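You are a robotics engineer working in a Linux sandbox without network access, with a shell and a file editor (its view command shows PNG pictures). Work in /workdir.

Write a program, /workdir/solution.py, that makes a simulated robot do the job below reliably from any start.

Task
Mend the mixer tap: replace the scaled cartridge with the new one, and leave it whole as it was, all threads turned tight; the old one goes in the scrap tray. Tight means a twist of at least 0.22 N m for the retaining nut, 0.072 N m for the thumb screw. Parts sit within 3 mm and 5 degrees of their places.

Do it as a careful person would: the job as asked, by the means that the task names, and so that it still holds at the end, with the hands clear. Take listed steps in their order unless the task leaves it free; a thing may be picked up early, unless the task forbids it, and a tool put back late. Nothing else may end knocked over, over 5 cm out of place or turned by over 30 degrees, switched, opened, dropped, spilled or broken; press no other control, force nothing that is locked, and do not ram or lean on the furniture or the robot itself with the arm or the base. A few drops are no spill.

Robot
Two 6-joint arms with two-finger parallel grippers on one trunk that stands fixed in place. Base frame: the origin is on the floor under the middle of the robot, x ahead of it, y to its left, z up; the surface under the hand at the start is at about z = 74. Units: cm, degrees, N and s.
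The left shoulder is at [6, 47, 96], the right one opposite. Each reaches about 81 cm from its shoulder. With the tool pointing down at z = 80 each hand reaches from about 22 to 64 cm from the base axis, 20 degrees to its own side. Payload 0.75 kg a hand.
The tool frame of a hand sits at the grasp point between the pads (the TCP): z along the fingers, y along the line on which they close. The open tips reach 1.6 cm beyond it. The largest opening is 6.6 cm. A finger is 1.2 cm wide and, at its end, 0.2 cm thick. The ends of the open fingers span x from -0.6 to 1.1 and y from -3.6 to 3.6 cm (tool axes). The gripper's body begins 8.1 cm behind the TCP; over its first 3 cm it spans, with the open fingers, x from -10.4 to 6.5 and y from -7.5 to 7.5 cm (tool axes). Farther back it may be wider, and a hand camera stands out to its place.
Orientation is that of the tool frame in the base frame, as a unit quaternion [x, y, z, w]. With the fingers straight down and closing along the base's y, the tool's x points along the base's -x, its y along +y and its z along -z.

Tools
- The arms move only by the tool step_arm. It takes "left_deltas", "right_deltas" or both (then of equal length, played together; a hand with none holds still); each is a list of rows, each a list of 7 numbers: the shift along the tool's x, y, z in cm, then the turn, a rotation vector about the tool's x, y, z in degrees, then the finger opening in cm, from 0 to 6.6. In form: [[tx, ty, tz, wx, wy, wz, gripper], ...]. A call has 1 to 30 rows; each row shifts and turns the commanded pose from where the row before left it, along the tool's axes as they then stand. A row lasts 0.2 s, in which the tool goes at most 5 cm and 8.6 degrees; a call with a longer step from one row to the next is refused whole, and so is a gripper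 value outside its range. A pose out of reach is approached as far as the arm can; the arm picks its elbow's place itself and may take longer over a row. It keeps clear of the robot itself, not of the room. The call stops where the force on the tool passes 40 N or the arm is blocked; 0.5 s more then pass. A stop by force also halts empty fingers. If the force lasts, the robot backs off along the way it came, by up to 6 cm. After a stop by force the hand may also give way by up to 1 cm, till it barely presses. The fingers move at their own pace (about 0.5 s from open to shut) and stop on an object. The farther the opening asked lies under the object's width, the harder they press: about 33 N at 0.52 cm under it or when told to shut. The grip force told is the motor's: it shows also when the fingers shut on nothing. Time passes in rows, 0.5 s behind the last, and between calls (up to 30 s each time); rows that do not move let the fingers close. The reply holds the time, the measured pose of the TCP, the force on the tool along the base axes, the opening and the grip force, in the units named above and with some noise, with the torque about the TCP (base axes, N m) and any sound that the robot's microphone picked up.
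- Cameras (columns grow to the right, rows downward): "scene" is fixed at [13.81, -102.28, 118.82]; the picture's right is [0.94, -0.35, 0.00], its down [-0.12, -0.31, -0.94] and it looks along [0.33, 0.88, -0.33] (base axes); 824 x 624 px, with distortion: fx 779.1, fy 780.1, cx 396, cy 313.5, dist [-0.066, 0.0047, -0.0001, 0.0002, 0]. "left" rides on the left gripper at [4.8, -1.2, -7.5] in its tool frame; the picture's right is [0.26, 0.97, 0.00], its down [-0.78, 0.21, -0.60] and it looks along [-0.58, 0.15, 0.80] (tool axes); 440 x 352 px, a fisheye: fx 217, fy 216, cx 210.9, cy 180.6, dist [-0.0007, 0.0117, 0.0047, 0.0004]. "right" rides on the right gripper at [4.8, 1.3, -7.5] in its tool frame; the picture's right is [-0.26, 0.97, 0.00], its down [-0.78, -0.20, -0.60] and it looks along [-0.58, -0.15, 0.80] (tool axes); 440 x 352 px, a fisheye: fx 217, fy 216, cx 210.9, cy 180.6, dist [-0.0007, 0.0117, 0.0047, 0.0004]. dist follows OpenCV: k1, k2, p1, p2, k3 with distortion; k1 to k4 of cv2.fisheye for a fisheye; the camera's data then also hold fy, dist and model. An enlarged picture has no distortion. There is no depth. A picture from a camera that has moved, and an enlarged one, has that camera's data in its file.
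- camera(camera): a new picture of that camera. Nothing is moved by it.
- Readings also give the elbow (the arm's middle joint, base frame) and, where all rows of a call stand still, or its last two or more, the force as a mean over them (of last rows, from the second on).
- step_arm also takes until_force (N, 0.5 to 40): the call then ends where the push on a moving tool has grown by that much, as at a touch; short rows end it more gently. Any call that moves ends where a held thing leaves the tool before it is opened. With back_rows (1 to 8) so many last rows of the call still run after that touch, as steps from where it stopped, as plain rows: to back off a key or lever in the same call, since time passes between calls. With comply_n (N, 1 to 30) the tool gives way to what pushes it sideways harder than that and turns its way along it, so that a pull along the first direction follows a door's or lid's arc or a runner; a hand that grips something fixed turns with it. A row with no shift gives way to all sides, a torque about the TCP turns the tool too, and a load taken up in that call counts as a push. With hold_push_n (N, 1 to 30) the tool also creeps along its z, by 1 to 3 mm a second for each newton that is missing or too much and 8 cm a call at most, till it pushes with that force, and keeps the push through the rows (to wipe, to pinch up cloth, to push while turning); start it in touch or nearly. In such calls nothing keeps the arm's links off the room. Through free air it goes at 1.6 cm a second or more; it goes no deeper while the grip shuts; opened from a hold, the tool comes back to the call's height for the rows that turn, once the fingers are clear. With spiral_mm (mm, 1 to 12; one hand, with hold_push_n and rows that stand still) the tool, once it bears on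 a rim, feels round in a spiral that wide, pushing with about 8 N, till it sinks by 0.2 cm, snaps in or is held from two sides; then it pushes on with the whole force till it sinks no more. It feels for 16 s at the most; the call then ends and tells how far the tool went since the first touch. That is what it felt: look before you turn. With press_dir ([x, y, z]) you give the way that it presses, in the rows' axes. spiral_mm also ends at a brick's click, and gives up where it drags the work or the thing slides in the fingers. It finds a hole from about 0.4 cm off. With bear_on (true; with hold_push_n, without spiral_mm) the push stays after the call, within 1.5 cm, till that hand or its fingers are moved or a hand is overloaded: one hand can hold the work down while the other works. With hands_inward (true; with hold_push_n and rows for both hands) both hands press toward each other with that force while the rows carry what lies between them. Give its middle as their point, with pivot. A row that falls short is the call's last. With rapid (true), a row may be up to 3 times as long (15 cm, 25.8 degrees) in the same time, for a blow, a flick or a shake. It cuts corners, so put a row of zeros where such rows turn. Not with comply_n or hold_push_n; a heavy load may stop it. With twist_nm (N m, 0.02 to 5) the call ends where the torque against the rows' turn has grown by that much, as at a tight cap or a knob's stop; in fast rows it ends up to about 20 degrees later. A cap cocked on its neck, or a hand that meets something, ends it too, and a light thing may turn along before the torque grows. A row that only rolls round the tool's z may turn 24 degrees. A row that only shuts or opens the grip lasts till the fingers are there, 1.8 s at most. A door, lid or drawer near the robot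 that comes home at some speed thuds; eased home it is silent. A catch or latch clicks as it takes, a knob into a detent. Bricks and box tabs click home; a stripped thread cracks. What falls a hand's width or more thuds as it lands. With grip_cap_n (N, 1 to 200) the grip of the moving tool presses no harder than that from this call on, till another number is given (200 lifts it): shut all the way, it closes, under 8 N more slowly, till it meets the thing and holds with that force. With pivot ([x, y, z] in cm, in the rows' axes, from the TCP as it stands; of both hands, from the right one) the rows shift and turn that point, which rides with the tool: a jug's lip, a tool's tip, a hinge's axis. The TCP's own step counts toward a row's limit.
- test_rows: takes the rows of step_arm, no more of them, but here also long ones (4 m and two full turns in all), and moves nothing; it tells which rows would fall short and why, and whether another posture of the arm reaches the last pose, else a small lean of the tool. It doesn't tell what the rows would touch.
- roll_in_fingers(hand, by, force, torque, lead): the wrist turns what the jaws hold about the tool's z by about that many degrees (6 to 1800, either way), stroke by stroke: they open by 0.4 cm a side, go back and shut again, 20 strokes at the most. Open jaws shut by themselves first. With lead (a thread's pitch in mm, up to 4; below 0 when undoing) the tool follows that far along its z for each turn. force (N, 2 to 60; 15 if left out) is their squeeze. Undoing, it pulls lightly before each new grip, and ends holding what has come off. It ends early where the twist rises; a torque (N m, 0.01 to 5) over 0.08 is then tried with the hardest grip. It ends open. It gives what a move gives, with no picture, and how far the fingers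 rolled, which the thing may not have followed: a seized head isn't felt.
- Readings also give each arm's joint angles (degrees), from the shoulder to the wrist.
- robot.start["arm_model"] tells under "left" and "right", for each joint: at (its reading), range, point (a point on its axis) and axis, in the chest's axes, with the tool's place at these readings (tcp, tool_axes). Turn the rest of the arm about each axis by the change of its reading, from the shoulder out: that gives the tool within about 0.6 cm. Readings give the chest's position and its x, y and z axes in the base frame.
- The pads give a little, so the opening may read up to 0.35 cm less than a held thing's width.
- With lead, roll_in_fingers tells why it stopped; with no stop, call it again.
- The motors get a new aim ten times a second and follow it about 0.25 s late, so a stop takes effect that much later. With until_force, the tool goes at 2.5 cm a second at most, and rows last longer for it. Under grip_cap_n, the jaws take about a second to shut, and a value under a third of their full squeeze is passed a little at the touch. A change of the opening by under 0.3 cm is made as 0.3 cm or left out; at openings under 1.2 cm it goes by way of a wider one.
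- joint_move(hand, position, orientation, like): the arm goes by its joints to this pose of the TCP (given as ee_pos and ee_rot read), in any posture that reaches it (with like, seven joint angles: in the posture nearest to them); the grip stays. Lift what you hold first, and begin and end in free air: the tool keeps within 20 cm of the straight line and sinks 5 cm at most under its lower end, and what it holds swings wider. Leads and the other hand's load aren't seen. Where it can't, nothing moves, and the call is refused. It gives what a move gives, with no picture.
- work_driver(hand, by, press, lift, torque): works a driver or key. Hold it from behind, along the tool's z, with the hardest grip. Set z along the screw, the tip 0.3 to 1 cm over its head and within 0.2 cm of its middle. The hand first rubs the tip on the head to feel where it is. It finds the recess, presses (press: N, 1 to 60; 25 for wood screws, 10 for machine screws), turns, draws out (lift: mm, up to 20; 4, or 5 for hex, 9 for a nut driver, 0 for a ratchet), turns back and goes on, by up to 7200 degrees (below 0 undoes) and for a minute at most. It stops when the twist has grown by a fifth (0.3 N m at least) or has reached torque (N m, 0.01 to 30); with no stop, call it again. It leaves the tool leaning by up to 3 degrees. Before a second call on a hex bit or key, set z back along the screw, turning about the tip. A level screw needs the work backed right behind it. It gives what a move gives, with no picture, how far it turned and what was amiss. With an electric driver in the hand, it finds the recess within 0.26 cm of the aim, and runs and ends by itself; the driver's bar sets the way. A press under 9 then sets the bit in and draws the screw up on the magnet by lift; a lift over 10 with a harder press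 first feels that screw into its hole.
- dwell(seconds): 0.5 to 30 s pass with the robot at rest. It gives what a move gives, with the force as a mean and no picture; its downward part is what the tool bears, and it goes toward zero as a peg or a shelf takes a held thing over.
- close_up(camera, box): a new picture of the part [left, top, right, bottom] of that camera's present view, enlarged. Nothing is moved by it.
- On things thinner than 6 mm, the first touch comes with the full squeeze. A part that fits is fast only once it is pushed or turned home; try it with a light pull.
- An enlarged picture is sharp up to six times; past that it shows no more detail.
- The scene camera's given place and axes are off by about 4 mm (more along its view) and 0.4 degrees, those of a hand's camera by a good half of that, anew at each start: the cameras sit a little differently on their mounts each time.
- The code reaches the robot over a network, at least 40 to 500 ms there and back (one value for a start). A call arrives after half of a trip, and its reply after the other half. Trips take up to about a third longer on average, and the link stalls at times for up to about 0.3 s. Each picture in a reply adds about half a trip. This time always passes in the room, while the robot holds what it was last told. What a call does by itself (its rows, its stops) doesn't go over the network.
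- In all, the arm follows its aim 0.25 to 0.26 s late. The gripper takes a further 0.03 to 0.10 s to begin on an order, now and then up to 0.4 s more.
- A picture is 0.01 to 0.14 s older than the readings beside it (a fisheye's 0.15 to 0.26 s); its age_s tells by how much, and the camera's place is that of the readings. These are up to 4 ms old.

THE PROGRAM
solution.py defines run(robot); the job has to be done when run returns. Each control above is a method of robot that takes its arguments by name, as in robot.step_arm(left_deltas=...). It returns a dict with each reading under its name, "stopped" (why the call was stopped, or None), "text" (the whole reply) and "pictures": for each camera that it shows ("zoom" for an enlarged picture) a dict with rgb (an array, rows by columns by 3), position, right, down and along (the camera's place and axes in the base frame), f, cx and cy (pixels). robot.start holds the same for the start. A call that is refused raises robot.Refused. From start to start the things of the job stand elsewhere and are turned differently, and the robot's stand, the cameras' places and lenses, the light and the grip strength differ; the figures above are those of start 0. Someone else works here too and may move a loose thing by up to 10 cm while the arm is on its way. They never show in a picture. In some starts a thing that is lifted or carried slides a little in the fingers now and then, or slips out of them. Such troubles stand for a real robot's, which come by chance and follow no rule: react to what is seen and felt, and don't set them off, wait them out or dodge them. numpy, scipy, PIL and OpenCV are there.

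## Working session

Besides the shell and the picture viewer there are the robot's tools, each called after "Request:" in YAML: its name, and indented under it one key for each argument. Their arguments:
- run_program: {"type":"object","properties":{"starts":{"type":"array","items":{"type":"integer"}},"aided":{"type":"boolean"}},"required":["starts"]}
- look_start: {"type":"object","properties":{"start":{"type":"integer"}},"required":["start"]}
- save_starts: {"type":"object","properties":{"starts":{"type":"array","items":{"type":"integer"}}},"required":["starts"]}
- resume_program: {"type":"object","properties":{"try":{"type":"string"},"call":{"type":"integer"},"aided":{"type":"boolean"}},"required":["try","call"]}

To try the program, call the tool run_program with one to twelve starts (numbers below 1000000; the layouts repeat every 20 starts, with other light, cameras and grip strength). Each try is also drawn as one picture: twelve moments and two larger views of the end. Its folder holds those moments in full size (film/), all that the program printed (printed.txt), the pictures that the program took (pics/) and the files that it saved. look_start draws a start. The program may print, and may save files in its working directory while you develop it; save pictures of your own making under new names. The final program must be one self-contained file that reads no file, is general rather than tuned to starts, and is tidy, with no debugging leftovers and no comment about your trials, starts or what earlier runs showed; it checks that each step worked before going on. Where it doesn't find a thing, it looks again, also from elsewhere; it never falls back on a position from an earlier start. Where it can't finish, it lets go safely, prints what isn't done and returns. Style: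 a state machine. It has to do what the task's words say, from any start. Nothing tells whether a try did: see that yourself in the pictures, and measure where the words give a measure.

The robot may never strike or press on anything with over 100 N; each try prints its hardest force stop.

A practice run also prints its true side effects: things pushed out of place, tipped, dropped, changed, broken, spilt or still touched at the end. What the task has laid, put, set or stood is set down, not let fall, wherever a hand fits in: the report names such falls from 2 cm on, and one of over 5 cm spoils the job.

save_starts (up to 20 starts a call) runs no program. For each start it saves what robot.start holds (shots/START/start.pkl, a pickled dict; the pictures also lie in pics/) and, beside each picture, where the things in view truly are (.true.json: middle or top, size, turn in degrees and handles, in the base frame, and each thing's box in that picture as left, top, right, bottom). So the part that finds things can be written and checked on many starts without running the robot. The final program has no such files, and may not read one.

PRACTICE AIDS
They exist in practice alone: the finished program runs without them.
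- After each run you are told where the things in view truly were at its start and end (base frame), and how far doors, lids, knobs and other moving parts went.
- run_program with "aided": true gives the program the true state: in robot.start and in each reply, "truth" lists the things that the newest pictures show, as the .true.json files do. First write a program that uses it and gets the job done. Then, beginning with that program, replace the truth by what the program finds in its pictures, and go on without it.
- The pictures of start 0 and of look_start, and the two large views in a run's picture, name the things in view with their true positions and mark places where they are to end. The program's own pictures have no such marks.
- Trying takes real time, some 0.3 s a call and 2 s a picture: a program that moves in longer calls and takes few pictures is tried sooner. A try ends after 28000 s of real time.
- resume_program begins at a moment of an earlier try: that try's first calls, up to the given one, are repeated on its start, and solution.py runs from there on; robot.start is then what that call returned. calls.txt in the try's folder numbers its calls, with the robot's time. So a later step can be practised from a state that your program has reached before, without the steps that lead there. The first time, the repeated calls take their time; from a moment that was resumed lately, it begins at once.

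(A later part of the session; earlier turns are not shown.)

Request:
run_program:
  starts: [80,81,82,83,84,85,86,87]
  aided: true

```text
start 80: the program ran to its end; ended at 704 s after 422 calls; force stops 0; side effects: none; picture: runs/033_start80/film.png
truly, at the start (base frame, cm): mixer body middle [39.0, -11.0, 80.7], turned -146.0 degrees; new cartridge middle [55.5, -55.8, 77.7], turned -88.0 degrees; mixer lever middle [38.2, -9.8, 90.7], turned -146.0 degrees; dome shroud middle [40.0, -12.6, 87.8], turned -146.0 degrees; screw cover middle [40.0, -12.6, 92.2], turned -146.0 degrees; scrap top [42.9, 16.4, 74.4], turned -79.0 degrees; scrap tray middle [42.9, 16.4, 75.5], turned -79.0 degrees; brown parts tray middle [47.2, -48.1, 74.8], turned -88.0 degrees
truly, at the end (base frame, cm): mixer body middle [39.0, -11.0, 80.7], turned -146.0 degrees; new cartridge middle [55.6, -55.8, 77.7], turned -88.0 degrees; mixer lever middle [48.6, -44.4, 75.9], turned -179.0 degrees; retaining nut middle [42.5, -41.9, 75.2], turned -69.0 degrees; dome shroud middle [44.6, -54.2, 75.7], turned -180.0 degrees; thumb screw middle [55.5, -39.3, 75.6], turned 81.0 degrees; screw cover middle [42.6, -41.9, 75.1], turned 179.0 degrees; scaled cartridge middle [40.0, -12.6, 87.7], turned -146.0 degrees; scrap top [42.9, 16.4, 74.4], turned -79.0 degrees; brown parts tray middle [47.3, -48.1, 74.8], turned -88.0 degrees; scrap tray middle [42.9, 16.4, 75.5], turned -79.0 degrees; tap leaflet middle [75.6, -15.8, 87.3], turned -83.0 degrees; dispenser stand middle [36.3, -20.0, 48.4], turned -90.0 degrees
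end 422 ['old']

start 81: the program ran to its end; ended at 577 s after 323 calls; force stops 0; side effects: none; picture: runs/033_start81/film.png
truly, at the start (base frame, cm): mixer body middle [40.0, -13.9, 80.7], turned -102.0 degrees; new cartridge middle [49.6, -63.2, 77.7], turned -85.0 degrees; mixer lever middle [38.6, -13.6, 90.7], turned -102.0 degrees; dome shroud middle [41.9, -14.3, 87.8], turned -102.0 degrees; screw cover middle [41.9, -14.3, 92.2], turned -102.0 degrees; scrap top [35.3, 8.7, 74.4], turned -87.0 degrees; scrap tray middle [35.3, 8.7, 75.5], turned -87.0 degrees; tap leaflet middle [67.6, -28.2, 87.3], turned -92.0 degrees
truly, at the end (base frame, cm): mixer body middle [40.0, -13.9, 80.7], turned -102.0 degrees; new cartridge middle [49.7, -63.2, 77.7], turned -86.0 degrees; mixer lever middle [37.0, -58.8, 75.9], turned 178.0 degrees; retaining nut middle [41.9, -14.3, 87.3], turned -102.0 degrees; dome shroud middle [45.3, -55.6, 75.7], turned -166.0 degrees; thumb screw middle [49.0, -46.8, 75.6], turned 130.0 degrees; screw cover middle [40.3, -49.8, 75.1], turned 178.0 degrees; scaled cartridge middle [41.9, -14.3, 87.7], turned -102.0 degrees; scrap top [35.3, 8.7, 74.4], turned -87.0 degrees; brown parts tray middle [41.1, -55.9, 74.8], turned -86.0 degrees; scrap tray middle [35.3, 8.7, 75.5], turned -87.0 degrees; tap leaflet middle [67.6, -28.2, 87.3], turned -92.0 degrees
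event the dome on edge is not where it was
end 323 ['old', 'nut']

start 82: the program ran to its end; ended at 4946 s after 1286 calls; force stops 8, the hardest at 56 N; side effects: none; picture: runs/033_start82/film.png
truly, at the start (base frame, cm): mixer body middle [37.7, 0.2, 80.7], turned -95.0 degrees; new cartridge middle [48.0, -47.1, 77.7], turned -105.0 degrees; mixer lever middle [36.3, 0.3, 90.7], turned -95.0 degrees; dome shroud middle [39.6, 0.0, 87.8], turned -95.0 degrees; screw cover middle [39.6, 0.0, 92.2], turned -95.0 degrees; scrap top [39.2, 26.3, 74.4], turned -111.0 degrees; scrap tray middle [39.2, 26.3, 75.5], turned -111.0 degrees
truly, at the end (base frame, cm): mixer body middle [37.7, 0.1, 80.7], turned -96.0 degrees; new cartridge middle [48.3, -46.9, 77.7], turned -106.0 degrees; mixer lever middle [34.8, -37.8, 76.0], turned -146.0 degrees; dome shroud middle [39.6, -0.1, 87.8], turned -96.0 degrees; thumb screw middle [53.3, -31.1, 75.6], turned 137.0 degrees; screw cover middle [37.3, -27.7, 75.1], turned 16.0 degrees; scaled cartridge middle [39.6, -0.1, 87.7], turned -96.0 degrees; scrap top [39.2, 26.3, 74.4], turned -111.0 degrees; scrap tray middle [39.2, 26.3, 75.5], turned -111.0 degrees; brown parts tray middle [42.8, -37.0, 74.8], turned -106.0 degrees
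event the lever on end is not where it was
stand_up: the lever on end is not where it was
stand_up: the lever on end is not where it was
stand_up: the lever on end is not where it was
stand_up: the lever on end is not where it was
stand_up: the lever on its back is not where it was
stand_up: the lever on end is not where it was
stand_up: the lever on end is not where it was
retrieve: the lever was not found
stand_up: the lever on end leaves the hand no room
stand_up: the lever on end is not where it was
stand_up: the lever on end is not where it was
stand_up: the left arm was stopped: stopped in row 29 (left hand): the force on the tool passed its limit at 40 N (the readings are from after the stop); the commanded pose is now the measured one
stand_up: the left arm was stopped: stopped in row 29 (left hand): the force on the tool passed its limit at 40 N (the readings are from after the stop); the commanded pose is now the measured one
stand_up: the lever on end is not where it was
stand_up: the left arm was stopped: stopped in row 30 (left hand): the force on the tool passed its limit at 50 N (the readings are from after the stop); the commanded pose is now the measured one
stand_up: the left arm was stopped: stopped in row 30 (left hand): the force on the tool passed its limit at 50 N (the readings are from after the stop); the commanded pose is now the measured one
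stand_up: the left arm was stopped: stopped in row 30 (left hand): the force on the tool passed its limit at 56 N (the readings are from after the stop); the commanded pose is now the measured one
stand_up: the left arm was stopped: stopped in row 30 (left hand): the force on the tool passed its limit at 51 N (the readings are from after the stop); the commanded pose is now the measured one
stand_up: the left arm was stopped: stopped in row 30 (left hand): the force on the tool passed its limit at 54 N (the readings are from after the stop); the commanded pose is now the measured one
stand_up: the left arm was stopped: stopped in row 30 (left hand): the force on the tool passed its limit at 40 N (the readings are from after the stop); the commanded pose is now the measured one
Not done: the old cartridge is not in the scrap tray; not fitted: new, nut, dome, lever, screw, cover
end 1286 ['old', 'nut', 'dome']

start 83: the program ran to its end; ended at 5344 s after 1442 calls; force stops 0; side effects: mx nut on the floor; picture: runs/033_start83/film.png
truly, at the start (base frame, cm): mixer body middle [41.6, -12.6, 80.7], turned -159.0 degrees; new cartridge middle [53.4, -53.6, 77.7], turned -87.0 degrees; mixer lever middle [41.1, -11.3, 90.7], turned -159.0 degrees; dome shroud middle [42.3, -14.4, 87.8], turned -159.0 degrees; screw cover middle [42.3, -14.4, 92.2], turned -159.0 degrees; scrap top [45.0, 18.3, 74.4], turned -62.0 degrees; scrap tray middle [45.0, 18.3, 75.5], turned -62.0 degrees
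truly, at the end (base frame, cm): mixer body middle [41.6, -12.6, 80.7], turned -159.0 degrees; new cartridge middle [53.5, -53.6, 77.7], turned -87.0 degrees; mixer lever middle [42.5, -44.4, 75.9], turned 180.0 degrees; dome shroud middle [51.0, -42.6, 75.7], turned -180.0 degrees; thumb screw middle [53.2, -37.1, 75.6], turned 75.0 degrees; screw cover middle [31.4, 11.5, 74.7], turned -148.0 degrees; scaled cartridge middle [42.3, -14.4, 87.7], turned -159.0 degrees; scrap top [45.0, 18.3, 74.4], turned -62.0 degrees; scrap tray middle [45.0, 18.3, 75.5], turned -62.0 degrees; brown parts tray middle [45.1, -46.1, 74.8], turned -87.0 degrees
event the nut is not where it was
retrieve: the nut was not found
stand_up: the nut on edge is not where it was
stand_up: the nut on edge is not where it was
retrieve: the nut was not found
retrieve: the nut was not found
retrieve: the nut was not found
retrieve: the nut was not found
retrieve: the nut was not found
retrieve: the nut was not found
retrieve: the nut was not found
retrieve: the nut was not found
retrieve: the nut was not found
dev time limit
end 1442 ['old']

start 84: the program ran to its end; ended at 1791 s after 932 calls; force stops 0; side effects: none; picture: runs/033_start84/film.png
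truly, at the start (base frame, cm): mixer body middle [37.9, -12.7, 80.7], turned -132.0 degrees; new cartridge middle [44.9, -57.7, 77.7], turned -94.0 degrees; mixer lever middle [36.9, -11.8, 90.7], turned -132.0 degrees; dome shroud middle [39.4, -14.0, 87.8], turned -132.0 degrees; screw cover middle [39.4, -14.0, 92.2], turned -132.0 degrees; scrap top [35.8, 18.0, 74.4], turned -105.0 degrees; scrap tray middle [35.8, 18.0, 75.5], turned -105.0 degrees; brown parts tray middle [37.5, -49.1, 74.8], turned -94.0 degrees; tap leaflet middle [69.2, -10.4, 87.3], turned -79.0 degrees
truly, at the end (base frame, cm): mixer body middle [37.9, -12.8, 80.7], turned -132.0 degrees; mixer lever middle [36.9, -11.8, 90.5], turned -132.0 degrees; dome shroud middle [39.4, -14.1, 87.8], turned 71.0 degrees; thumb screw middle [44.9, -20.3, 74.8], turned 100.0 degrees; screw cover middle [31.4, -44.3, 75.1], turned -62.0 degrees; scaled cartridge middle [35.5, 16.6, 77.7], turned -135.0 degrees; scrap top [35.8, 18.0, 74.4], turned -105.0 degrees; brown parts tray middle [37.7, -49.1, 74.8], turned -94.0 degrees; scrap tray middle [35.8, 18.0, 75.5], turned -105.0 degrees
fit: the new left the fingers
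fit: the dome left the fingers
fit: the screw left the fingers
stand_up: the screw on its side leaves the hand no room
stand_up: the screw on its side leaves the hand no room
stand_up: the screw on its side leaves the hand no room
stand_up: the screw on its side leaves the hand no room
stand_up: the screw on its side leaves the hand no room
stand_up: the screw on its side leaves the hand no room
stand_up: the screw on its side leaves the hand no room
stand_up: the screw on its side leaves the hand no room
stand_up: the screw on its side leaves the hand no room
stand_up: the screw on its side leaves the hand no room
stand_up: the screw on its side leaves the hand no room
stand_up: the screw on its side leaves the hand no room
Not done: not fitted: screw, cover
end 932 ['new', 'nut', 'dome', 'lever']

start 85: the program ran to its end; ended at 1776 s after 921 calls; force stops 0; side effects: none; picture: runs/033_start85/film.png
truly, at the start (base frame, cm): mixer body middle [42.7, -7.4, 80.7], turned -175.0 degrees; new cartridge middle [44.7, -59.0, 77.7], turned -100.0 degrees; mixer lever middle [42.5, -6.0, 90.7], turned -175.0 degrees; dome shroud middle [42.9, -9.4, 87.8], turned -175.0 degrees; screw cover middle [42.9, -9.4, 92.2], turned -175.0 degrees; scrap top [36.2, 16.2, 74.4], turned -87.0 degrees; scrap tray middle [36.2, 16.2, 75.5], turned -87.0 degrees
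truly, at the end (base frame, cm): mixer body middle [42.7, -7.4, 80.7], turned -175.0 degrees; mixer lever middle [42.6, -6.0, 90.7], turned -176.0 degrees; dome shroud middle [42.9, -9.4, 87.8], turned -176.0 degrees; screw cover middle [42.9, -9.4, 92.2], turned -176.0 degrees; scaled cartridge middle [36.2, 14.9, 77.7], turned -135.0 degrees; scrap top [36.2, 16.2, 74.4], turned -87.0 degrees; brown parts tray middle [38.3, -49.7, 74.8], turned -101.0 degrees; scrap tray middle [36.2, 16.2, 75.5], turned -87.0 degrees; tap leaflet middle [66.3, -18.2, 87.3], turned -94.0 degrees
fit: the nut left the fingers
fit: the lever left the fingers
put_aside: the lever on its back is not where it was
fit: the cover left the fingers
end 921 ['new', 'nut', 'dome', 'lever', 'screw', 'cover']

start 86: the program ran to its end; ended at 5011 s after 1087 calls; force stops 0; side effects: none; picture: runs/033_start86/film.png
truly, at the start (base frame, cm): mixer body middle [37.5, -9.4, 80.7], turned -142.0 degrees; new cartridge middle [44.3, -52.3, 77.7], turned -107.0 degrees; mixer lever middle [36.7, -8.3, 90.7], turned -142.0 degrees; dome shroud middle [38.7, -10.9, 87.8], turned -142.0 degrees; screw cover middle [38.7, -10.9, 92.2], turned -142.0 degrees; scrap top [34.4, 20.6, 74.4], turned -94.0 degrees; scrap tray middle [34.4, 20.6, 75.5], turned -94.0 degrees; brown parts tray middle [38.9, -42.3, 74.8], turned -107.0 degrees; tap leaflet middle [68.3, -14.9, 87.3], turned -89.0 degrees
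truly, at the end (base frame, cm): mixer body middle [37.5, -9.4, 80.7], turned -142.0 degrees; new cartridge middle [44.4, -52.2, 77.7], turned -107.0 degrees; mixer lever middle [25.7, -39.8, 76.3], turned 178.0 degrees; retaining nut middle [38.7, -10.9, 87.3], turned -142.0 degrees; dome shroud middle [32.8, -46.8, 75.7], turned -180.0 degrees; thumb screw middle [49.7, -36.5, 75.6], turned 84.0 degrees; screw cover middle [36.4, -35.2, 75.1], turned 179.0 degrees; scaled cartridge middle [38.7, -10.9, 87.7], turned -142.0 degrees; scrap top [34.4, 20.6, 74.4], turned -94.0 degrees; brown parts tray middle [39.1, -42.3, 74.8], turned -107.0 degrees; tap leaflet middle [68.3, -14.9, 87.3], turned -89.0 degrees; scrap tray middle [34.4, 20.6, 75.5], turned -94.0 degrees
take_off: the tap is not where it was
put_aside: the tray is not where it was
put_aside: the lever on end is not where it was
stand_up: the lever on end is not where it was
stand_up: the lever on end is not where it was
stand_up: the lever on end is not where it was
stand_up: the lever on end is not where it was
stand_up: the lever on end is not where it was
stand_up: the lever on end leaves the hand no room
stand_up: the lever on end leaves the hand no room
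stand_up: the lever on end leaves the hand no room
stand_up: the lever on end leaves the hand no room
stand_up: the lever on end leaves the hand no room
retrieve: the lever was not found
stand_up: the lever on end leaves the hand no room
stand_up: the lever on end leaves the hand no room
stand_up: the lever on end leaves the hand no room
stand_up: the lever on end leaves the hand no room
stand_up: the lever on end is not where it was
dev time limit
end 1087 ['old', 'nut']

start 87: the program ran to its end; ended at 1541 s after 841 calls; force stops 0; side effects: none; picture: runs/033_start87/film.png
truly, at the start (base frame, cm): mixer body middle [44.1, -7.9, 80.7], turned -153.0 degrees; new cartridge middle [43.8, -47.0, 77.7], turned -98.0 degrees; mixer lever middle [43.4, -6.7, 90.7], turned -153.0 degrees; dome shroud middle [44.9, -9.7, 87.8], turned -153.0 degrees; screw cover middle [44.9, -9.7, 92.2], turned -153.0 degrees; scrap top [36.3, 25.1, 74.4], turned -100.0 degrees; brown parts tray middle [37.1, -37.9, 74.8], turned -98.0 degrees; scrap tray middle [36.3, 25.1, 75.5], turned -100.0 degrees
truly, at the end (base frame, cm): mixer body middle [44.1, -8.0, 80.7], turned -154.0 degrees; mixer lever middle [43.5, -6.8, 90.7], turned -154.0 degrees; dome shroud middle [44.9, -9.7, 87.8], turned -154.0 degrees; screw cover middle [44.9, -9.7, 92.2], turned -154.0 degrees; scaled cartridge middle [36.0, 23.8, 77.7], turned -126.0 degrees; scrap top [36.3, 25.1, 74.4], turned -100.0 degrees; brown parts tray middle [37.2, -37.9, 74.8], turned -98.0 degrees; scrap tray middle [36.3, 25.1, 75.5], turned -100.0 degrees
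put_aside: the holder is not where it was
take_over: the old leaves the hand no room
fit: the tap is not where it was
fetch: the lever is not where it was
fetch: the screw is not where it was
retrieve: the holder is not where it was
fit: the tap is not where it was
end 841 ['new', 'nut', 'dome', 'lever', 'screw', 'cover']
```

```bash
cd /workdir/runs; for s in 80 81; do echo "=== $s"; awk '/EVENT/{p=1} p' 033_start$s/log.txt | grep -vE "   fit|settle|creep|STATE resume" | cut -c1-230 | head -70; done
```

```text
=== 80
[242 380s] ** EVENT ("state == 'take_off' and top == 'old' and not held", "flip('nut', 'nut on edge', 'nut on its head')")
[242 380s] approach right nut 266.77
[242 380s]   choose_grip right nut 266.77 -> [266.8   0.    0. ] wt -95 room 1.2
[244 382s]    truth nut [41.1, -46.5, 75.2] [74.4, 75.9] yaw 119.0 tilt 0 | belief [ 41.97 -45.89  74.41] yaw 177 tilt 0.0
[244 382s]   choose_grip right nut 266.77 -> [266.8   0.    0. ] wt -95 room 1.2
[249 388s]   close_on right nut -> p[ 41.99 -45.86  76.45] F[-1.1 -0.4  5. ] Tz 0.0 q6 98.7 w 4.66 30.7  
[255 394s]    truth nut [41.0, -46.5, 77.0] [76.2, 77.8] yaw 119.0 tilt 1 | belief [ 41.82 -45.83  76.23] yaw 177 tilt 0.6
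[255 394s]   lift right nut 1.2 -> [-0.07  0.01  2.03] [-0.    0.01 -1.  ]
[256 397s]   free_place right nut -90 -> (array([ 42.01, -47.57,  74.4 ]), np.float64(-80.50769421738596))
[256 397s] set_down right nut
[258 403s]    truth nut [41.5, -47.9, 77.7] [76.9, 78.5] yaw 132.0 tilt 0 | belief [ 42.32 -47.33  76.93] yaw -170 tilt 0.3
[268 414s]    truth nut [41.3, -48.3, 75.2] [74.4, 75.9] yaw 132.0 tilt 0 | belief [ 42.22 -47.69  74.4 ] yaw -170 tilt 0.0
[268 414s] approach right nut -80.09
[268 414s]   choose_grip right nut -80.09 -> [-80.1  48.    0. ] wt -80 room 1.4
[270 418s]    truth nut [41.3, -48.3, 75.2] [74.4, 75.9] yaw 132.0 tilt 0 | belief [ 42.22 -47.69  74.4 ] yaw -170 tilt 0.0
[270 418s]   choose_grip right nut -80.09 -> [-80.1  48.    0. ] wt -80 room 1.4
[272 420s]    truth nut [41.3, -48.3, 75.2] [74.4, 75.9] yaw 132.0 tilt 0 | belief [ 42.22 -47.7   74.4 ] yaw -170 tilt 0.0
[276 425s]   close_on right nut -> p[ 42.05 -47.    76.29] F[ 0.6 -0.5 -0.6] Tz 0.11 q6 151.3 w 4.66 31.1  
[281 430s]    truth nut [41.2, -48.2, 77.0] [76.2, 77.8] yaw 133.0 tilt 1 | belief [ 42.13 -47.63  76.15] yaw -170 tilt 0.7
[281 430s]   lift right nut 1.2 -> [0.95 0.02 1.81] [-0.75 -0.01 -0.66]
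[281 430s] regard_as right nut nut on edge
[283 435s]    truth nut on edge [46.8, -48.2, 90.5] [87.6, 93.4] yaw 133.0 tilt 48 | belief [ 47.63 -49.04  88.81] yaw 179 tilt 41.2
[284 435s]   free_place right nut on edge -90 <function Cell.put_in.<locals>.<lambda> at 0x7f8088585120> -> (array([ 41.96, -47.58,  74.39]), np.float64(109.49334965508075))
[284 435s] set_down right nut on edge
[287 453s]    truth nut on edge [41.5, -48.1, 79.2] [76.0, 82.4] yaw 19.0 tilt 90 | belief [ 42.45 -47.56  77.03] yaw 19 tilt 0.5
[296 463s]    truth nut on edge [40.8, -48.3, 76.8] [73.7, 79.8] yaw 19.0 tilt 90 | belief [ 41.66 -47.75  74.4 ] yaw 19 tilt 0.0
[296 463s] approach right nut on edge 108.65
[296 463s]   choose_grip right nut on edge 108.65 -> [108.7  48.    0. ] wt 111 room 1.2
[298 468s]    truth nut on edge [40.8, -48.3, 76.8] [73.7, 79.8] yaw 19.0 tilt 90 | belief [ 41.71 -47.75  74.4 ] yaw 19 tilt 0.0
[298 468s]   choose_grip right nut on edge 108.65 -> [108.7  48.    0. ] wt 111 room 1.2
[300 470s]    truth nut on edge [40.8, -48.3, 76.8] [73.7, 79.8] yaw 19.0 tilt 90 | belief [ 41.76 -47.75  74.4 ] yaw 19 tilt 0.0
[303 474s]   close_on right nut on edge -> p[ 41.9  -48.39  77.68] F[-2.1  0.   2.8] Tz 0.1 q6 -145.6 w 4.59 31.5  
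[308 479s]    truth nut on edge [40.8, -48.3, 78.5] [75.5, 81.6] yaw 20.0 tilt 91 | belief [ 41.87 -47.73  76.2 ] yaw 19 tilt 0.7
[308 479s]   lift right nut on edge 1.2 -> [ 2.04 -0.    2.68] [-0.74  0.   -0.67]
[308 479s] regard_as right nut on edge nut on its head
[311 491s]    truth nut on its head [46.8, -48.1, 90.8] [88.2, 93.4] yaw -121.0 tilt 138 | belief [ 47.76 -47.92  90.31] yaw -180 tilt 42.2
[312 491s]   free_place right nut on its head -90 <function Cell.put_in.<locals>.<lambda> at 0x7f807979a020> -> (array([ 43.27, -41.47,  74.39]), np.float64(109.49436965775642))
[312 491s] set_down right nut on its head
[315 511s]    truth nut on its head [42.6, -42.4, 77.5] [76.5, 78.4] yaw 86.0 tilt 176 | belief [ 43.53 -41.78  76.96] yaw 19 tilt 1.8
[323 520s]    truth nut on its head [42.6, -42.0, 75.2] [74.4, 75.9] yaw 88.0 tilt 180 | belief [ 43.52 -41.47  74.39] yaw 20 tilt 0.0
[323 520s] == STATE retrieve ['old'] 139 MB 19:23:07
[327 531s] identify nut
[332 548s]   identify nut -> ('nut on its head', array([ 43.45, -41.43,  74.48]), -171, 179) {'centre': [42.6, -42.0, 75.2], 'yaw': 88.0, 'tilt': 180}
[333 552s] == STATE stand_up ['old'] 139 MB 19:23:55
[334 553s] approach right nut on its head -261.1
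[334 553s]   choose_grip right nut on its head -261.1 -> [-261.1    0.     0. ] wt 90 room 0.8
[336 556s]    truth nut on its head [42.6, -42.0, 75.2] [74.4, 75.9] yaw 88.0 tilt 180 | belief [ 43.47 -41.44  74.49] yaw -171 tilt 0.5
[336 556s]   choose_grip right nut on its head -261.1 -> [-261.2    0.     0. ] wt 90 room 0.8
[344 566s]   close_on right nut on its head -> p[ 43.53 -41.11  76.26] F[-1.9 -0.5  1.5] Tz 0.08 q6 -86.0 w 4.66 31.3  
[349 571s]    truth nut on its head [42.5, -41.9, 77.0] [76.1, 77.8] yaw 88.0 tilt 179 | belief [ 43.46 -41.32  76.24] yaw -171 tilt 0.8
[349 571s]   lift right nut on its head 1.2 -> [0.3  0.   1.77] [-0.    0.01 -1.  ]
[349 571s] == STATE put_aside ['old'] 139 MB 19:24:21
[352 581s]    truth nut on its head [46.9, -48.1, 90.9] [90.1, 91.6] yaw -101.0 tilt 180 | belief [ 47.84 -47.38  90.14] yaw -0 tilt 0.4
[353 581s]   free_place right nut on its head -90 <function Cell.put_in.<locals>.<lambda> at 0x7f807d75da80> -> (array([ 42.  , -47.62,  74.39]), np.float64(-80.50671581938516))
[353 581s] set_down right nut on its head
[355 594s]    truth nut on its head [41.5, -48.2, 77.6] [76.8, 78.4] yaw -91.0 tilt 180 | belief [ 42.36 -47.62  76.91] yaw 10 tilt 0.2
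[365 606s]    truth nut on its head [41.0, -48.3, 75.2] [74.4, 75.9] yaw -91.0 tilt 180 | belief [ 41.9  -47.65  74.4 ] yaw 9 tilt 0.0
[365 606s] == STATE stand_up ['old'] 139 MB 19:25:13
[366 607s] approach right nut on its head -80.53
[366 607s]   choose_grip right nut on its head -80.53 -> [-80.5  48.    0. ] wt -81 room 1.1
[368 611s]    truth nut on its head [41.0, -48.3, 75.2] [74.4, 75.9] yaw -91.0 tilt 180 | belief [ 41.9  -47.65  74.4 ] yaw 9 tilt 0.0
[368 611s]   choose_grip right nut on its head -80.53 -> [-80.5  48.    0. ] wt -81 room 1.1
[370 613s]    truth nut on its head [41.0, -48.3, 75.2] [74.4, 75.9] yaw -91.0 tilt 180 | belief [ 41.9  -47.66  74.4 ] yaw 9 tilt 0.0
[375 620s]   close_on right nut on its head -> p[ 41.74 -47.03  76.21] F[2.1 1.6 0.2] Tz -0.11 q6 152.8 w 4.62 31.4  
[379 624s]    truth nut on its head [41.0, -48.3, 76.9] [76.1, 77.8] yaw -91.0 tilt 179 | belief [ 41.85 -47.63  76.16] yaw 9 tilt 1.3
[379 624s]   lift right nut on its head 1.2 -> [0.92 0.01 1.66] [-0.75 -0.01 -0.66]
[379 624s] regard_as right nut on its head nut on edge
[379 624s] == STATE put_aside ['old'] 139 MB 19:25:33
[381 629s]    truth nut on edge [46.9, -48.0, 90.6] [88.0, 93.1] yaw -106.0 tilt 132 | belief [ 47.84 -48.89  88.93] yaw -0 tilt 41.5
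[382 629s]   free_place right nut on edge -90 <function Cell.put_in.<locals>.<lambda> at 0x7f808ac3ba60> -> (array([ 42.01, -47.62,  74.39]), np.float64(-80.51013719159434))
=== 81
[179 289s] ** EVENT ("state == 'take_off' and top == 'nut' and not held", "flip('dome', 'dome on edge', 'dome on its head')")
[179 289s] approach right dome 254.06
[179 289s]   choose_grip right dome 254.06 -> [254.1   0.    0. ] wt -95 room 2.1
[181 292s]    truth dome [45.4, -55.5, 75.7] [74.4, 77.1] yaw 179.0 tilt 0 | belief [ 45.65 -54.82  74.4 ] yaw 164 tilt 0.0
[181 292s]   choose_grip right dome 254.06 -> [254.   0.   0.] wt -95 room 2.1
[183 294s]    truth dome [45.4, -55.5, 75.7] [74.4, 77.1] yaw 179.0 tilt 0 | belief [ 45.66 -54.75  74.4 ] yaw 164 tilt 0.0
[187 300s]   close_on right dome -> p[ 45.76 -54.73  76.2 ] F[1.9 0.  0.4] Tz -0.03 q6 97.6 w 5.15 31.8  
[191 304s]    truth dome [45.4, -55.5, 77.4] [76.1, 78.8] yaw 179.0 tilt 0 | belief [ 45.66 -54.78  76.05] yaw 164 tilt 0.4
[191 304s]   lift right dome 1.2 -> [-0.05 -0.    1.75] [ 0. -0. -1.]
[192 307s]   free_place right dome -90 -> (array([ 45.73, -54.71,  74.39]), np.float64(-92.94768550774823))
[192 307s] set_down right dome
[194 312s]    truth dome [45.5, -55.6, 78.2] [76.8, 79.6] yaw -168.0 tilt 0 | belief [ 45.79 -54.83  76.83] yaw 177 tilt 0.6
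[203 323s]    truth dome [45.3, -55.6, 75.7] [74.4, 77.1] yaw -167.0 tilt 0 | belief [ 45.65 -54.8   74.39] yaw 177 tilt 0.0
[203 323s] approach right dome 267.17
[203 323s]   choose_grip right dome 267.17 -> [267.2   0.    0. ] wt -82 room 2.3
[205 325s]    truth dome [45.3, -55.6, 75.7] [74.4, 77.1] yaw -167.0 tilt 0 | belief [ 45.65 -54.79  74.4 ] yaw 177 tilt 0.0
[205 325s]   choose_grip right dome 267.17 -> [267.2   0.    0. ] wt -82 room 2.3
[210 332s]   close_on right dome -> p[ 45.78 -54.92  76.36] F[-1.5  1.  -0.3] Tz -0.03 q6 84.3 w 5.15 31.6  
[216 338s]    truth dome [45.4, -55.6, 77.8] [76.4, 79.2] yaw -167.0 tilt 0 | belief [ 45.76 -54.86  76.38] yaw 178 tilt 0.8
[216 338s]   lift right dome 1.2 -> [ 0.02 -0.    1.87] [ 0.01  0.   -1.  ]
[217 341s]   free_place right dome -90 -> (array([ 45.75, -54.72,  74.39]), np.float64(-92.96038828419265))
[217 341s] set_down right dome
[219 347s]    truth dome [45.7, -55.5, 78.3] [76.9, 79.7] yaw -167.0 tilt 0 | belief [ 46.   -54.72  76.9 ] yaw 178 tilt 0.3
[228 358s]    truth dome [45.4, -55.5, 75.7] [74.4, 77.1] yaw -166.0 tilt 0 | belief [ 45.72 -54.76  74.39] yaw 178 tilt 0.0
[228 358s] approach right dome 268.45
[228 358s]   choose_grip right dome 268.45 -> [268.4   0.    0. ] wt -81 room 2.4
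[230 360s]    truth dome [45.4, -55.5, 75.7] [74.4, 77.1] yaw -166.0 tilt 0 | belief [ 45.72 -54.76  74.39] yaw 178 tilt 0.0
[230 360s]   choose_grip right dome 268.45 -> [268.4   0.    0. ] wt -81 room 2.4
[233 365s]   close_on right dome -> p[ 45.91 -54.88  76.26] F[-1.4 -0.1  2.2] Tz 0.06 q6 82.6 w 5.15 31.9  
[238 370s]    truth dome [45.4, -55.6, 77.4] [76.0, 78.8] yaw -165.0 tilt 1 | belief [ 45.73 -54.84  76.05] yaw 179 tilt 0.8
[238 370s]   lift right dome 1.2 -> [ 0.02 -0.01  1.84] [ 0.01  0.01 -1.  ]
[239 373s]   free_place right dome -90 -> (array([ 45.76, -54.73,  74.39]), np.float64(-92.97350853619278))
[239 373s] set_down right dome
[241 378s]    truth dome [45.7, -55.5, 78.2] [76.9, 79.6] yaw -167.0 tilt 0 | belief [ 46.07 -54.69  76.87] yaw 178 tilt 0.2
[250 389s]    truth dome [45.3, -55.6, 75.7] [74.4, 77.1] yaw -166.0 tilt 0 | belief [ 45.7  -54.86  74.39] yaw 178 tilt 0.0
[250 389s] regard_as right dome dome on edge
[252 392s]    truth dome on edge [45.3, -55.6, 75.7] [74.4, 77.1] yaw -166.0 tilt 0 | belief [ 41.83 -58.41  88.15] yaw -179 tilt 90.7
[253 392s]    truth dome on edge [45.3, -55.6, 75.7] [74.4, 77.1] yaw -166.0 tilt 0 | belief [ 41.82 -58.41  88.15] yaw -179 tilt 90.7
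[254 392s]   free_place right dome on edge -90 <function Cell.put_in.<locals>.<lambda> at 0x7f8906803c40> -> (array([ 31.56, -48.45,  74.39]), np.float64(67.05858157854308))
[254 392s] set_down right dome on edge
[257 410s]    truth dome on edge [45.3, -55.6, 75.7] [74.4, 77.1] yaw -166.0 tilt 0 | belief [ 30.17 -48.61  88.08] yaw 51 tilt 40.0
[258 410s]    truth dome on edge [45.3, -55.6, 75.7] [74.4, 77.1] yaw -166.0 tilt 0 | belief [ 30.19 -48.63  88.13] yaw 51 tilt 39.7
[274 428s]    truth dome on edge [45.3, -55.6, 75.7] [74.4, 77.1] yaw -166.0 tilt 0 | belief [ 25.68 -40.84  77.63] yaw 53 tilt 2.7
[274 428s] !! SETBACK the dome on edge is not where it was | truth {'mixer body': ([40.0, -13.9, 80.7], -102.0, 0), 'new cartridge': ([49.7, -63.2, 77.7], -86.0, 0), 'mixer lever': ([37.0, -58.8, 75.9], 178.0, 0), 'dome shroud': (
[274 428s] == STATE recover ['old', 'nut'] 138 MB 19:20:42
[279 435s] == STATE retrieve ['old', 'nut'] 138 MB 19:20:46
[317 548s] identify dome
[322 564s]   identify dome -> ('dome', array([ 44.93, -54.24,  74.2 ]), 169, 3) {'centre': [45.3, -55.6, 75.7], 'yaw': -166.0, 'tilt': 0}
[323 578s] == STATE take_off ['old', 'nut'] 138 MB 19:24:15
[323 578s] STOP
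[323 578s] == END 19:24:15
```

```bash
cd /workdir/runs; grep -E "truth cover|free_place" 033_start80/log.txt | cut -c1-200; tail -22 033_start80/log.txt | grep -v "  fit" | cut -c1-200; ls 033_start80 | tail -30
```

```text
[6 18s]    truth cover [40.0, -12.6, 92.2] [91.5, 92.9] yaw -146.0 tilt 0 | belief [ 41.01 -12.04  91.5 ] yaw -146 tilt 0.0
[9 24s]    truth cover [40.0, -12.6, 92.2] [91.5, 92.9] yaw -146.0 tilt 0 | belief [ 40.95 -12.08  91.48] yaw -146 tilt 0.1
[13 35s]    truth cover [40.0, -12.6, 92.2] [91.5, 92.9] yaw -146.0 tilt 0 | belief [ 40.96 -12.05  91.46] yaw -146 tilt 0.2
[16 40s]    truth cover [40.0, -12.6, 92.2] [91.5, 92.9] yaw -146.0 tilt 0 | belief [ 41.   -12.11  91.45] yaw -146 tilt 0.2
[25 62s]    truth cover [40.0, -12.6, 92.2] [91.5, 92.9] yaw -146.0 tilt 0 | belief [ 40.95 -12.11  91.45] yaw -146 tilt 0.2
[35 74s]    truth cover [40.1, -12.6, 94.6] [93.8, 95.3] yaw -146.0 tilt 1 | belief [ 41.   -12.11  93.8 ] yaw -146 tilt 1.2
[37 79s]    truth cover [46.9, -48.6, 90.8] [90.0, 91.5] yaw 179.0 tilt 1 | belief [ 48.   -48.01  90.01] yaw 180 tilt 0.6
[38 79s]   free_place right cover -90 <function Cell.put_in.<locals>.<lambda> at 0x7f807d75da80> -> (array([ 43.27, -41.59,  74.4 ]), -90)
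[40 84s]    truth cover [42.4, -42.1, 77.8] [77.1, 78.6] yaw 180.0 tilt 1 | belief [ 43.32 -41.49  77.08] yaw -180 tilt 0.1
[49 94s]    truth cover [42.4, -42.1, 75.1] [74.4, 75.8] yaw 180.0 tilt 0 | belief [ 43.39 -41.48  74.4 ] yaw -180 tilt 0.0
[105 175s]   free_place right screw -90 -> (array([ 56.27, -38.53,  76.7 ]), -90)
[148 235s]   free_place right lever -90 <function Cell.put_in.<locals>.<lambda> at 0x7f807d75da80> -> (array([ 49.57, -47.37,  74.4 ]), -90)
[176 274s]   free_place right dome -90 <function Cell.put_in.<locals>.<lambda> at 0x7f808ac3ba60> -> (array([ 45.18, -53.59,  74.4 ]), -90)
[232 366s]   free_place right nut -90 <function Cell.put_in.<locals>.<lambda> at 0x7f80797f7920> -> (array([ 41.89, -46.06,  74.4 ]), -90)
[256 397s]   free_place right nut -90 -> (array([ 42.01, -47.57,  74.4 ]), np.float64(-80.50769421738596))
[284 435s]   free_place right nut on edge -90 <function Cell.put_in.<locals>.<lambda> at 0x7f8088585120> -> (array([ 41.96, -47.58,  74.39]), np.float64(109.49334965508075))
[312 491s]   free_place right nut on its head -90 <function Cell.put_in.<locals>.<lambda> at 0x7f807979a020> -> (array([ 43.27, -41.47,  74.39]), np.float64(109.49436965775642))
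[353 581s]   free_place right nut on its head -90 <function Cell.put_in.<locals>.<lambda> at 0x7f807d75da80> -> (array([ 42.  , -47.62,  74.39]), np.float64(-80.50671581938516))
[382 629s]   free_place right nut on edge -90 <function Cell.put_in.<locals>.<lambda> at 0x7f808ac3ba60> -> (array([ 42.01, -47.62,  74.39]), np.float64(-80.51013719159434))
[410 676s]   free_place right nut -90 <function Cell.put_in.<locals>.<lambda> at 0x7f808ff03c40> -> (array([ 43.28, -41.5 ,  74.39]), np.float64(109.48985612069679))
[405 669s]   creep 0.5 15 -> True p[ 41.7  -46.84  78.37] F[ 4.1  2.4 -4.8] Tz 0.1 q6 150.5 w 4.59 30.6  
[407 671s]    truth nut on edge [40.8, -48.1, 78.6] [76.2, 80.9] yaw 178.0 tilt 90 | belief [ 41.73 -47.45  76.22] yaw 10 tilt 0.7
[407 671s]   lift right nut on edge 1.2 -> [ 2.08 -0.    2.77] [-0.74  0.   -0.67]
[407 671s] regard_as right nut on edge nut
[407 671s] == STATE resume ['old'] 139 MB 19:26:41
[407 671s] == STATE put_aside ['old'] 139 MB 19:26:42
[409 676s]    truth nut [46.9, -48.0, 90.5] [88.3, 92.7] yaw 93.0 tilt 42 | belief [ 47.76 -47.85  90.  ] yaw 0 tilt 41.7
[410 676s]   free_place right nut -90 <function Cell.put_in.<locals>.<lambda> at 0x7f808ff03c40> -> (array([ 43.28, -41.5 ,  74.39]), np.float64(109.48985612069679))
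[410 676s] set_down right nut
[413 694s]    truth nut [42.8, -42.5, 77.8] [77.0, 78.6] yaw -69.0 tilt 0 | belief [ 43.72 -41.9   77.05] yaw -161 tilt 0.2
[414 696s]   settle 1.85 0.25 -> True [-0.06 -0.01  0.17 -0.17  0.54  0.49] elbow 113
[419 701s]   creep -1.8 3 -> False p[ 43.05 -40.3   75.94] F[-4.9 -2.8  4.2] Tz 0.11 q6 -34.0 w 4.59 31.0  
[422 704s]    truth nut [42.5, -41.9, 75.2] [74.4, 75.9] yaw -69.0 tilt 0 | belief [ 43.49 -41.31  74.39] yaw -160 tilt 0.0
[422 704s] == STATE resume ['old'] 139 MB 19:27:28
[422 704s] == STATE take_off ['old'] 139 MB 19:27:28
[422 704s] STOP
[422 704s] == END 19:27:28
state_129_resume.bin
state_129_take_off.bin
state_145_put_aside.bin
state_145_resume.bin
state_160_resume.bin
state_160_take_off.bin
state_173_put_aside.bin
state_173_resume.bin
state_188_resume.bin
state_188_take_off.bin
state_228_put_aside.bin
state_228_resume.bin
state_242_resume.bin
state_242_take_off.bin
state_323_resume.bin
state_323_retrieve.bin
state_333_resume.bin
state_333_stand_up.bin
state_349_put_aside.bin
state_349_resume.bin
state_365_resume.bin
state_365_stand_up.bin
state_379_put_aside.bin
state_379_resume.bin
state_393_resume.bin
state_393_stand_up.bin
state_407_put_aside.bin
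state_407_resume.bin
state_422_resume.bin
state_422_take_off.bin
```

```bash
cd /workdir/runs; s=82; awk '/EVENT/{p=1} p' 033_start$s/log.txt | grep -E "EVENT|STATE [^r]|identify|SETBACK|regard|choose_grip|\*\*|truth lever" | grep -v "choose_grip.*cover" | cut -c1-200 | head -120
```

```text
[56 110s] ** EVENT ("state == 'take_off' and top == 'screw' and not held", "flip('cover', 'cover on edge', 'cover on its head')")
[91 162s] regard_as right cover cover on edge
[117 210s] regard_as right cover on edge cover on its head
[135 247s] identify cover
[140 263s]   identify cover -> ('cover on its head', array([ 37.39, -28.53,  74.45]), -150, 180) {'centre': [37.1, -27.9, 75.1], 'yaw': -116.0, 'tilt': 180}
[141 272s] == STATE stand_up ['old', 'nut', 'dome', 'lever', 'screw'] 146 MB 19:17:44
[155 290s] regard_as right cover on its head cover on edge
[155 290s] == STATE put_aside ['old', 'nut', 'dome', 'lever', 'screw'] 146 MB 19:18:02
[172 338s] == STATE stand_up ['old', 'nut', 'dome', 'lever', 'screw'] 146 MB 19:19:08
[185 358s] regard_as right cover on edge cover
[185 358s] == STATE put_aside ['old', 'nut', 'dome', 'lever', 'screw'] 146 MB 19:19:27
[201 395s] == STATE take_off ['old', 'nut', 'dome', 'lever', 'screw'] 146 MB 19:20:18
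[201 395s]   choose_grip right screw -100.47 -> [-100.5    0.     0. ] wt -154 room 0.3
[204 402s]   choose_grip right screw -100.47 -> [-100.5    0.     0. ] wt -154 room 0.4
[259 488s] == STATE put_aside ['old', 'nut', 'dome', 'lever'] 146 MB 19:21:57
[286 529s] == STATE take_off ['old', 'nut', 'dome', 'lever'] 146 MB 19:22:43
[286 529s]   choose_grip right lever -6.66 -> [-5.  0.  0.] wt -58 room 0.7
[289 535s]    truth lever [36.3, 0.3, 90.6] [88.9, 92.3] yaw -96.0 tilt 3 | belief [40.38 -0.66 89.18] yaw -95 tilt 0.4
[289 535s]   choose_grip right lever -6.66 -> [-4.9  0.   0. ] wt -58 room 0.7
[302 553s]    truth lever [36.4, 0.3, 93.7] [91.8, 95.6] yaw -96.0 tilt 4 | belief [40.49 -0.66 92.37] yaw -97 tilt 1.8
[302 553s] == STATE put_aside ['old', 'nut', 'dome'] 146 MB 19:23:10
[304 558s]    truth lever [42.2, -34.1, 91.7] [90.2, 93.2] yaw 179.0 tilt 1 | belief [ 42.32 -38.08  90.22] yaw 178 tilt 3.6
[307 564s]    truth lever [43.9, -34.3, 78.2] [76.5, 79.9] yaw 180.0 tilt 3 | belief [ 44.05 -38.34  76.86] yaw 178 tilt 0.4
[316 576s]    truth lever [43.9, -34.4, 75.9] [74.4, 77.3] yaw 179.0 tilt 0 | belief [ 43.99 -38.47  74.39] yaw 179 tilt 0.0
[316 576s] == STATE take_off ['old', 'nut', 'dome'] 146 MB 19:23:49
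[316 576s] ** EVENT ("state == 'take_off' and top == 'dome' and not held", "flip('lever', 'lever on end')")
[316 576s]   choose_grip right lever -82.33 -> [-82.3  48.    0. ] wt -96 room 1.0
[318 581s]    truth lever [43.9, -34.4, 75.9] [74.4, 77.3] yaw 179.0 tilt 0 | belief [ 44.05 -38.66  74.39] yaw -180 tilt 0.0
[318 581s]   choose_grip right lever -82.33 -> [-89.9  48.    0. ] wt -103 room 1.4
[320 583s]    truth lever [43.9, -34.4, 75.9] [74.4, 77.3] yaw 179.0 tilt 0 | belief [ 43.93 -38.65  74.4 ] yaw -178 tilt 0.0
[332 598s]    truth lever [43.8, -34.4, 77.7] [76.2, 79.2] yaw 179.0 tilt 1 | belief [ 43.85 -38.73  76.21] yaw -178 tilt 1.9
[332 598s] regard_as right lever lever on end
[334 603s]    truth lever on end [42.3, -35.2, 94.0] [89.0, 99.0] yaw 180.0 tilt 48 | belief [ 42.39 -39.28  88.92] yaw 178 tilt 37.1
[338 622s]    truth lever on end [41.6, -33.5, 83.1] [77.6, 88.6] yaw 34.0 tilt 86 | belief [ 42.11 -34.61  77.39] yaw 29 tilt 3.3
[348 635s]    truth lever on end [40.3, -34.0, 79.8] [74.1, 85.5] yaw 34.0 tilt 90 | belief [ 42.02 -34.7   74.39] yaw 32 tilt 0.0
[348 635s] !! SETBACK the lever on end is not where it was | truth {'mixer body': ([37.7, 0.1, 80.7], -96.0, 0), 'new cartridge': ([48.3, -46.9, 77.7], -106.0, 0), 'mixer lever': ([40.3, -34.0, 79.8],
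[358 654s] identify lever
[369 730s]   identify lever -> False {'centre': [34.8, -37.8, 76.0], 'yaw': -146.0, 'tilt': 90}
[376 766s] identify lever
[387 798s]   identify lever -> False {'centre': [34.8, -37.8, 76.0], 'yaw': -146.0, 'tilt': 90}
[390 807s] identify lever
[401 847s]   identify lever -> False {'centre': [34.8, -37.8, 76.0], 'yaw': -146.0, 'tilt': 90}
[405 860s] identify lever
[416 920s]   identify lever -> ('lever on end', array([ 21.34, -20.34,  74.42]), 83, 95) {'centre': [34.8, -37.8, 76.0], 'yaw': -146.0, 'tilt': 90}
[417 936s] == STATE stand_up ['old', 'nut', 'dome'] 162 MB 19:31:31
[418 937s]   choose_grip right lever on end -6.71 -> [-6.7 48.   0. ] wt -68 room 1.3
[420 943s]    truth lever on end [34.8, -37.8, 76.0] [73.3, 78.8] yaw -146.0 tilt 90 | belief [ 21.34 -20.34  74.42] yaw 83 tilt 5.2
[420 943s] !! SETBACK the lever on end is not where it was | truth {'mixer body': ([37.7, 0.1, 80.7], -96.0, 0), 'new cartridge': ([48.3, -46.9, 77.7], -106.0, 0), 'mixer lever': ([34.8, -37.8, 76.0],
[434 975s] identify lever
[445 1049s]   identify lever -> False {'centre': [34.8, -37.8, 76.0], 'yaw': -146.0, 'tilt': 90}
[448 1064s] identify lever
[459 1124s]   identify lever -> ('lever on end', array([ 21.2 , -25.6 ,  75.17]), 89, 93) {'centre': [34.8, -37.8, 76.0], 'yaw': -146.0, 'tilt': 90}
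[460 1135s] == STATE stand_up ['old', 'nut', 'dome'] 162 MB 19:36:16
[461 1136s]   choose_grip right lever on end -0.95 -> [-1.  0.  0.] wt -55 room 4.0
[463 1141s]    truth lever on end [34.8, -37.8, 76.0] [73.3, 78.8] yaw -146.0 tilt 90 | belief [ 21.2  -25.6   75.17] yaw 89 tilt 2.8
[463 1141s] !! SETBACK the lever on end is not where it was | truth {'mixer body': ([37.7, 0.1, 80.7], -96.0, 0), 'new cartridge': ([48.3, -46.9, 77.7], -106.0, 0), 'mixer lever': ([34.8, -37.8, 76.0]
[473 1156s] identify lever
[484 1210s]   identify lever -> False {'centre': [34.8, -37.8, 76.0], 'yaw': -146.0, 'tilt': 90}
[488 1222s] identify lever
[499 1290s]   identify lever -> False {'centre': [34.8, -37.8, 76.0], 'yaw': -146.0, 'tilt': 90}
[502 1306s] identify lever
[513 1340s]   identify lever -> False {'centre': [34.8, -37.8, 76.0], 'yaw': -146.0, 'tilt': 90}
[516 1350s] identify lever
[527 1424s]   identify lever -> False {'centre': [34.8, -37.8, 76.0], 'yaw': -146.0, 'tilt': 90}
[531 1444s] identify lever
[542 1530s]   identify lever -> ('lever on end', array([ 35.46, -38.89,  74.4 ]), -153, 85) {'centre': [34.8, -37.8, 76.0], 'yaw': -146.0, 'tilt': 90}
[543 1545s] == STATE stand_up ['old', 'nut', 'dome'] 162 MB 19:45:47
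[544 1546s]   choose_grip right lever on end -243.35 -> [-243.4    0.     0. ] wt 100 room 2.1
[547 1556s]    truth lever on end [34.8, -37.8, 76.0] [73.3, 78.8] yaw -146.0 tilt 90 | belief [ 35.46 -38.89  74.4 ] yaw -153 tilt 5.9
[547 1556s] !! SETBACK the lever on end is not where it was | truth {'mixer body': ([37.7, 0.1, 80.7], -96.0, 0), 'new cartridge': ([48.3, -46.9, 77.7], -106.0, 0), 'mixer lever': ([34.8, -37.8, 76.0]
[566 1604s] identify lever
[577 1675s]   identify lever -> ('lever on end', array([ 38.43, -37.13,  74.11]), -147, 85) {'centre': [34.8, -37.8, 76.0], 'yaw': -146.0, 'tilt': 90}
[578 1688s] == STATE stand_up ['old', 'nut', 'dome'] 162 MB 19:48:53
[579 1689s]   choose_grip right lever on end -236.5 -> [-236.5    0.     0. ] wt 106 room 3.8
[582 1700s]    truth lever on end [34.8, -37.8, 76.0] [73.3, 78.8] yaw -146.0 tilt 90 | belief [ 38.43 -37.13  74.11] yaw -147 tilt 7.4
[582 1700s] !! SETBACK the lever on end is not where it was | truth {'mixer body': ([37.7, 0.1, 80.7], -96.0, 0), 'new cartridge': ([48.3, -46.9, 77.7], -106.0, 0), 'mixer lever': ([34.8, -37.8, 76.0]
[592 1716s] identify lever
[597 1735s]   identify lever -> ('lever on its back', array([ 38.24, -36.85,  74.21]), 114, 177) {'centre': [34.8, -37.8, 76.0], 'yaw': -146.0, 'tilt': 90}
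[598 1749s] == STATE stand_up ['old', 'nut', 'dome'] 162 MB 19:49:55
[599 1750s]   choose_grip right lever on its back 23.92 -> [23.9  0.   0. ] wt 6 room 2.6
[601 1754s]    truth lever on its back [34.8, -37.8, 76.0] [73.3, 78.8] yaw -146.0 tilt 90 | belief [ 38.24 -36.85  74.21] yaw 114 tilt 1.5
[601 1754s] !! SETBACK the lever on its back is not where it was | truth {'mixer body': ([37.7, 0.1, 80.7], -96.0, 0), 'new cartridge': ([48.3, -46.9, 77.7], -106.0, 0), 'mixer lever': ([34.8, -37.8, 
[624 1811s] identify lever
[631 1842s]   identify lever -> ('lever on end', array([ 22.02, -14.53,  73.79]), -178, 81) {'centre': [34.8, -37.8, 76.0], 'yaw': -146.0, 'tilt': 90}
[632 1855s] == STATE stand_up ['old', 'nut', 'dome'] 162 MB 19:51:54
[633 1856s]   choose_grip right lever on end -267.97 -> [-268.    0.    0.] wt 28 room 2.2
[635 1861s]    truth lever on end [34.8, -37.8, 76.0] [73.3, 78.8] yaw -146.0 tilt 90 | belief [ 22.02 -14.53  73.79] yaw -178 tilt 10.7
[635 1861s] !! SETBACK the lever on end is not where it was | truth {'mixer body': ([37.7, 0.1, 80.7], -96.0, 0), 'new cartridge': ([48.3, -46.9, 77.7], -106.0, 0), 'mixer lever': ([34.8, -37.8, 76.0]
[649 1885s] identify lever
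[660 1956s]   identify lever -> False {'centre': [34.8, -37.8, 76.0], 'yaw': -146.0, 'tilt': 90}
[664 1977s] identify lever
[675 2044s]   identify lever -> False {'centre': [34.8, -37.8, 76.0], 'yaw': -146.0, 'tilt': 90}
[678 2065s] identify lever
[689 2163s]   identify lever -> False {'centre': [34.8, -37.8, 76.0], 'yaw': -146.0, 'tilt': 90}
[692 2181s] identify lever
[703 2256s]   identify lever -> False {'centre': [34.8, -37.8, 76.0], 'yaw': -146.0, 'tilt': 90}
[707 2282s] identify lever
[718 2380s]   identify lever -> False {'centre': [34.8, -37.8, 76.0], 'yaw': -146.0, 'tilt': 90}
[721 2407s] identify lever
[732 2493s]   identify lever -> False {'centre': [34.8, -37.8, 76.0], 'yaw': -146.0, 'tilt': 90}
[735 2510s] identify lever
[744 2542s]   identify lever -> ('lever on end', array([21.16, 19.62, 73.85]), 93, 92) {'centre': [34.8, -37.8, 76.0], 'yaw': -146.0, 'tilt': 90}
[745 2551s] == STATE stand_up ['old', 'nut', 'dome'] 162 MB 20:07:20
[748 2556s]   choose_grip left lever on end 2.51 -> [ 2.8 48.   0. ] wt 67 room 1.2
[750 2562s]    truth lever on end [34.8, -37.8, 76.0] [73.3, 78.8] yaw -146.0 tilt 90 | belief [20.18 19.79 73.46] yaw 93 tilt 6.6
[750 2562s] !! SETBACK the lever on end is not where it was | truth {'mixer body': ([37.7, 0.1, 80.7], -96.0, 0), 'new cartridge': ([48.3, -46.9, 77.7], -106.0, 0), 'mixer lever': ([34.8, -37.8, 76.0]
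[769 2608s] identify lever
[780 2643s]   identify lever -> False {'centre': [34.8, -37.8, 76.0], 'yaw': -146.0, 'tilt': 90}
[785 2664s] identify lever
[796 2733s]   identify lever -> False {'centre': [34.8, -37.8, 76.0], 'yaw': -146.0, 'tilt': 90}
[802 2764s] identify lever
[813 2836s]   identify lever -> False {'centre': [34.8, -37.8, 76.0], 'yaw': -146.0, 'tilt': 90}
[820 2868s] identify lever
[831 2946s]   identify lever -> False {'centre': [34.8, -37.8, 76.0], 'yaw': -146.0, 'tilt': 90}
[834 2967s] identify lever
[845 3041s]   identify lever -> False {'centre': [34.8, -37.8, 76.0], 'yaw': -146.0, 'tilt': 90}
[845 3041s] !! SETBACK the lever was not found | truth {'mixer body': ([37.7, 0.1, 80.7], -96.0, 0), 'new cartridge': ([48.3, -46.9, 77.7], -106.0, 0), 'mixer lever': ([34.8, -37.8, 76.0], -146.0, 90)
[869 3118s] identify lever
[880 3189s]   identify lever -> ('lever on end', array([39.22,  5.28, 74.39]), 177, 87) {'centre': [34.8, -37.8, 76.0], 'yaw': -146.0, 'tilt': 90}
[882 3209s] == STATE stand_up ['old', 'nut', 'dome'] 163 MB 20:19:47
```

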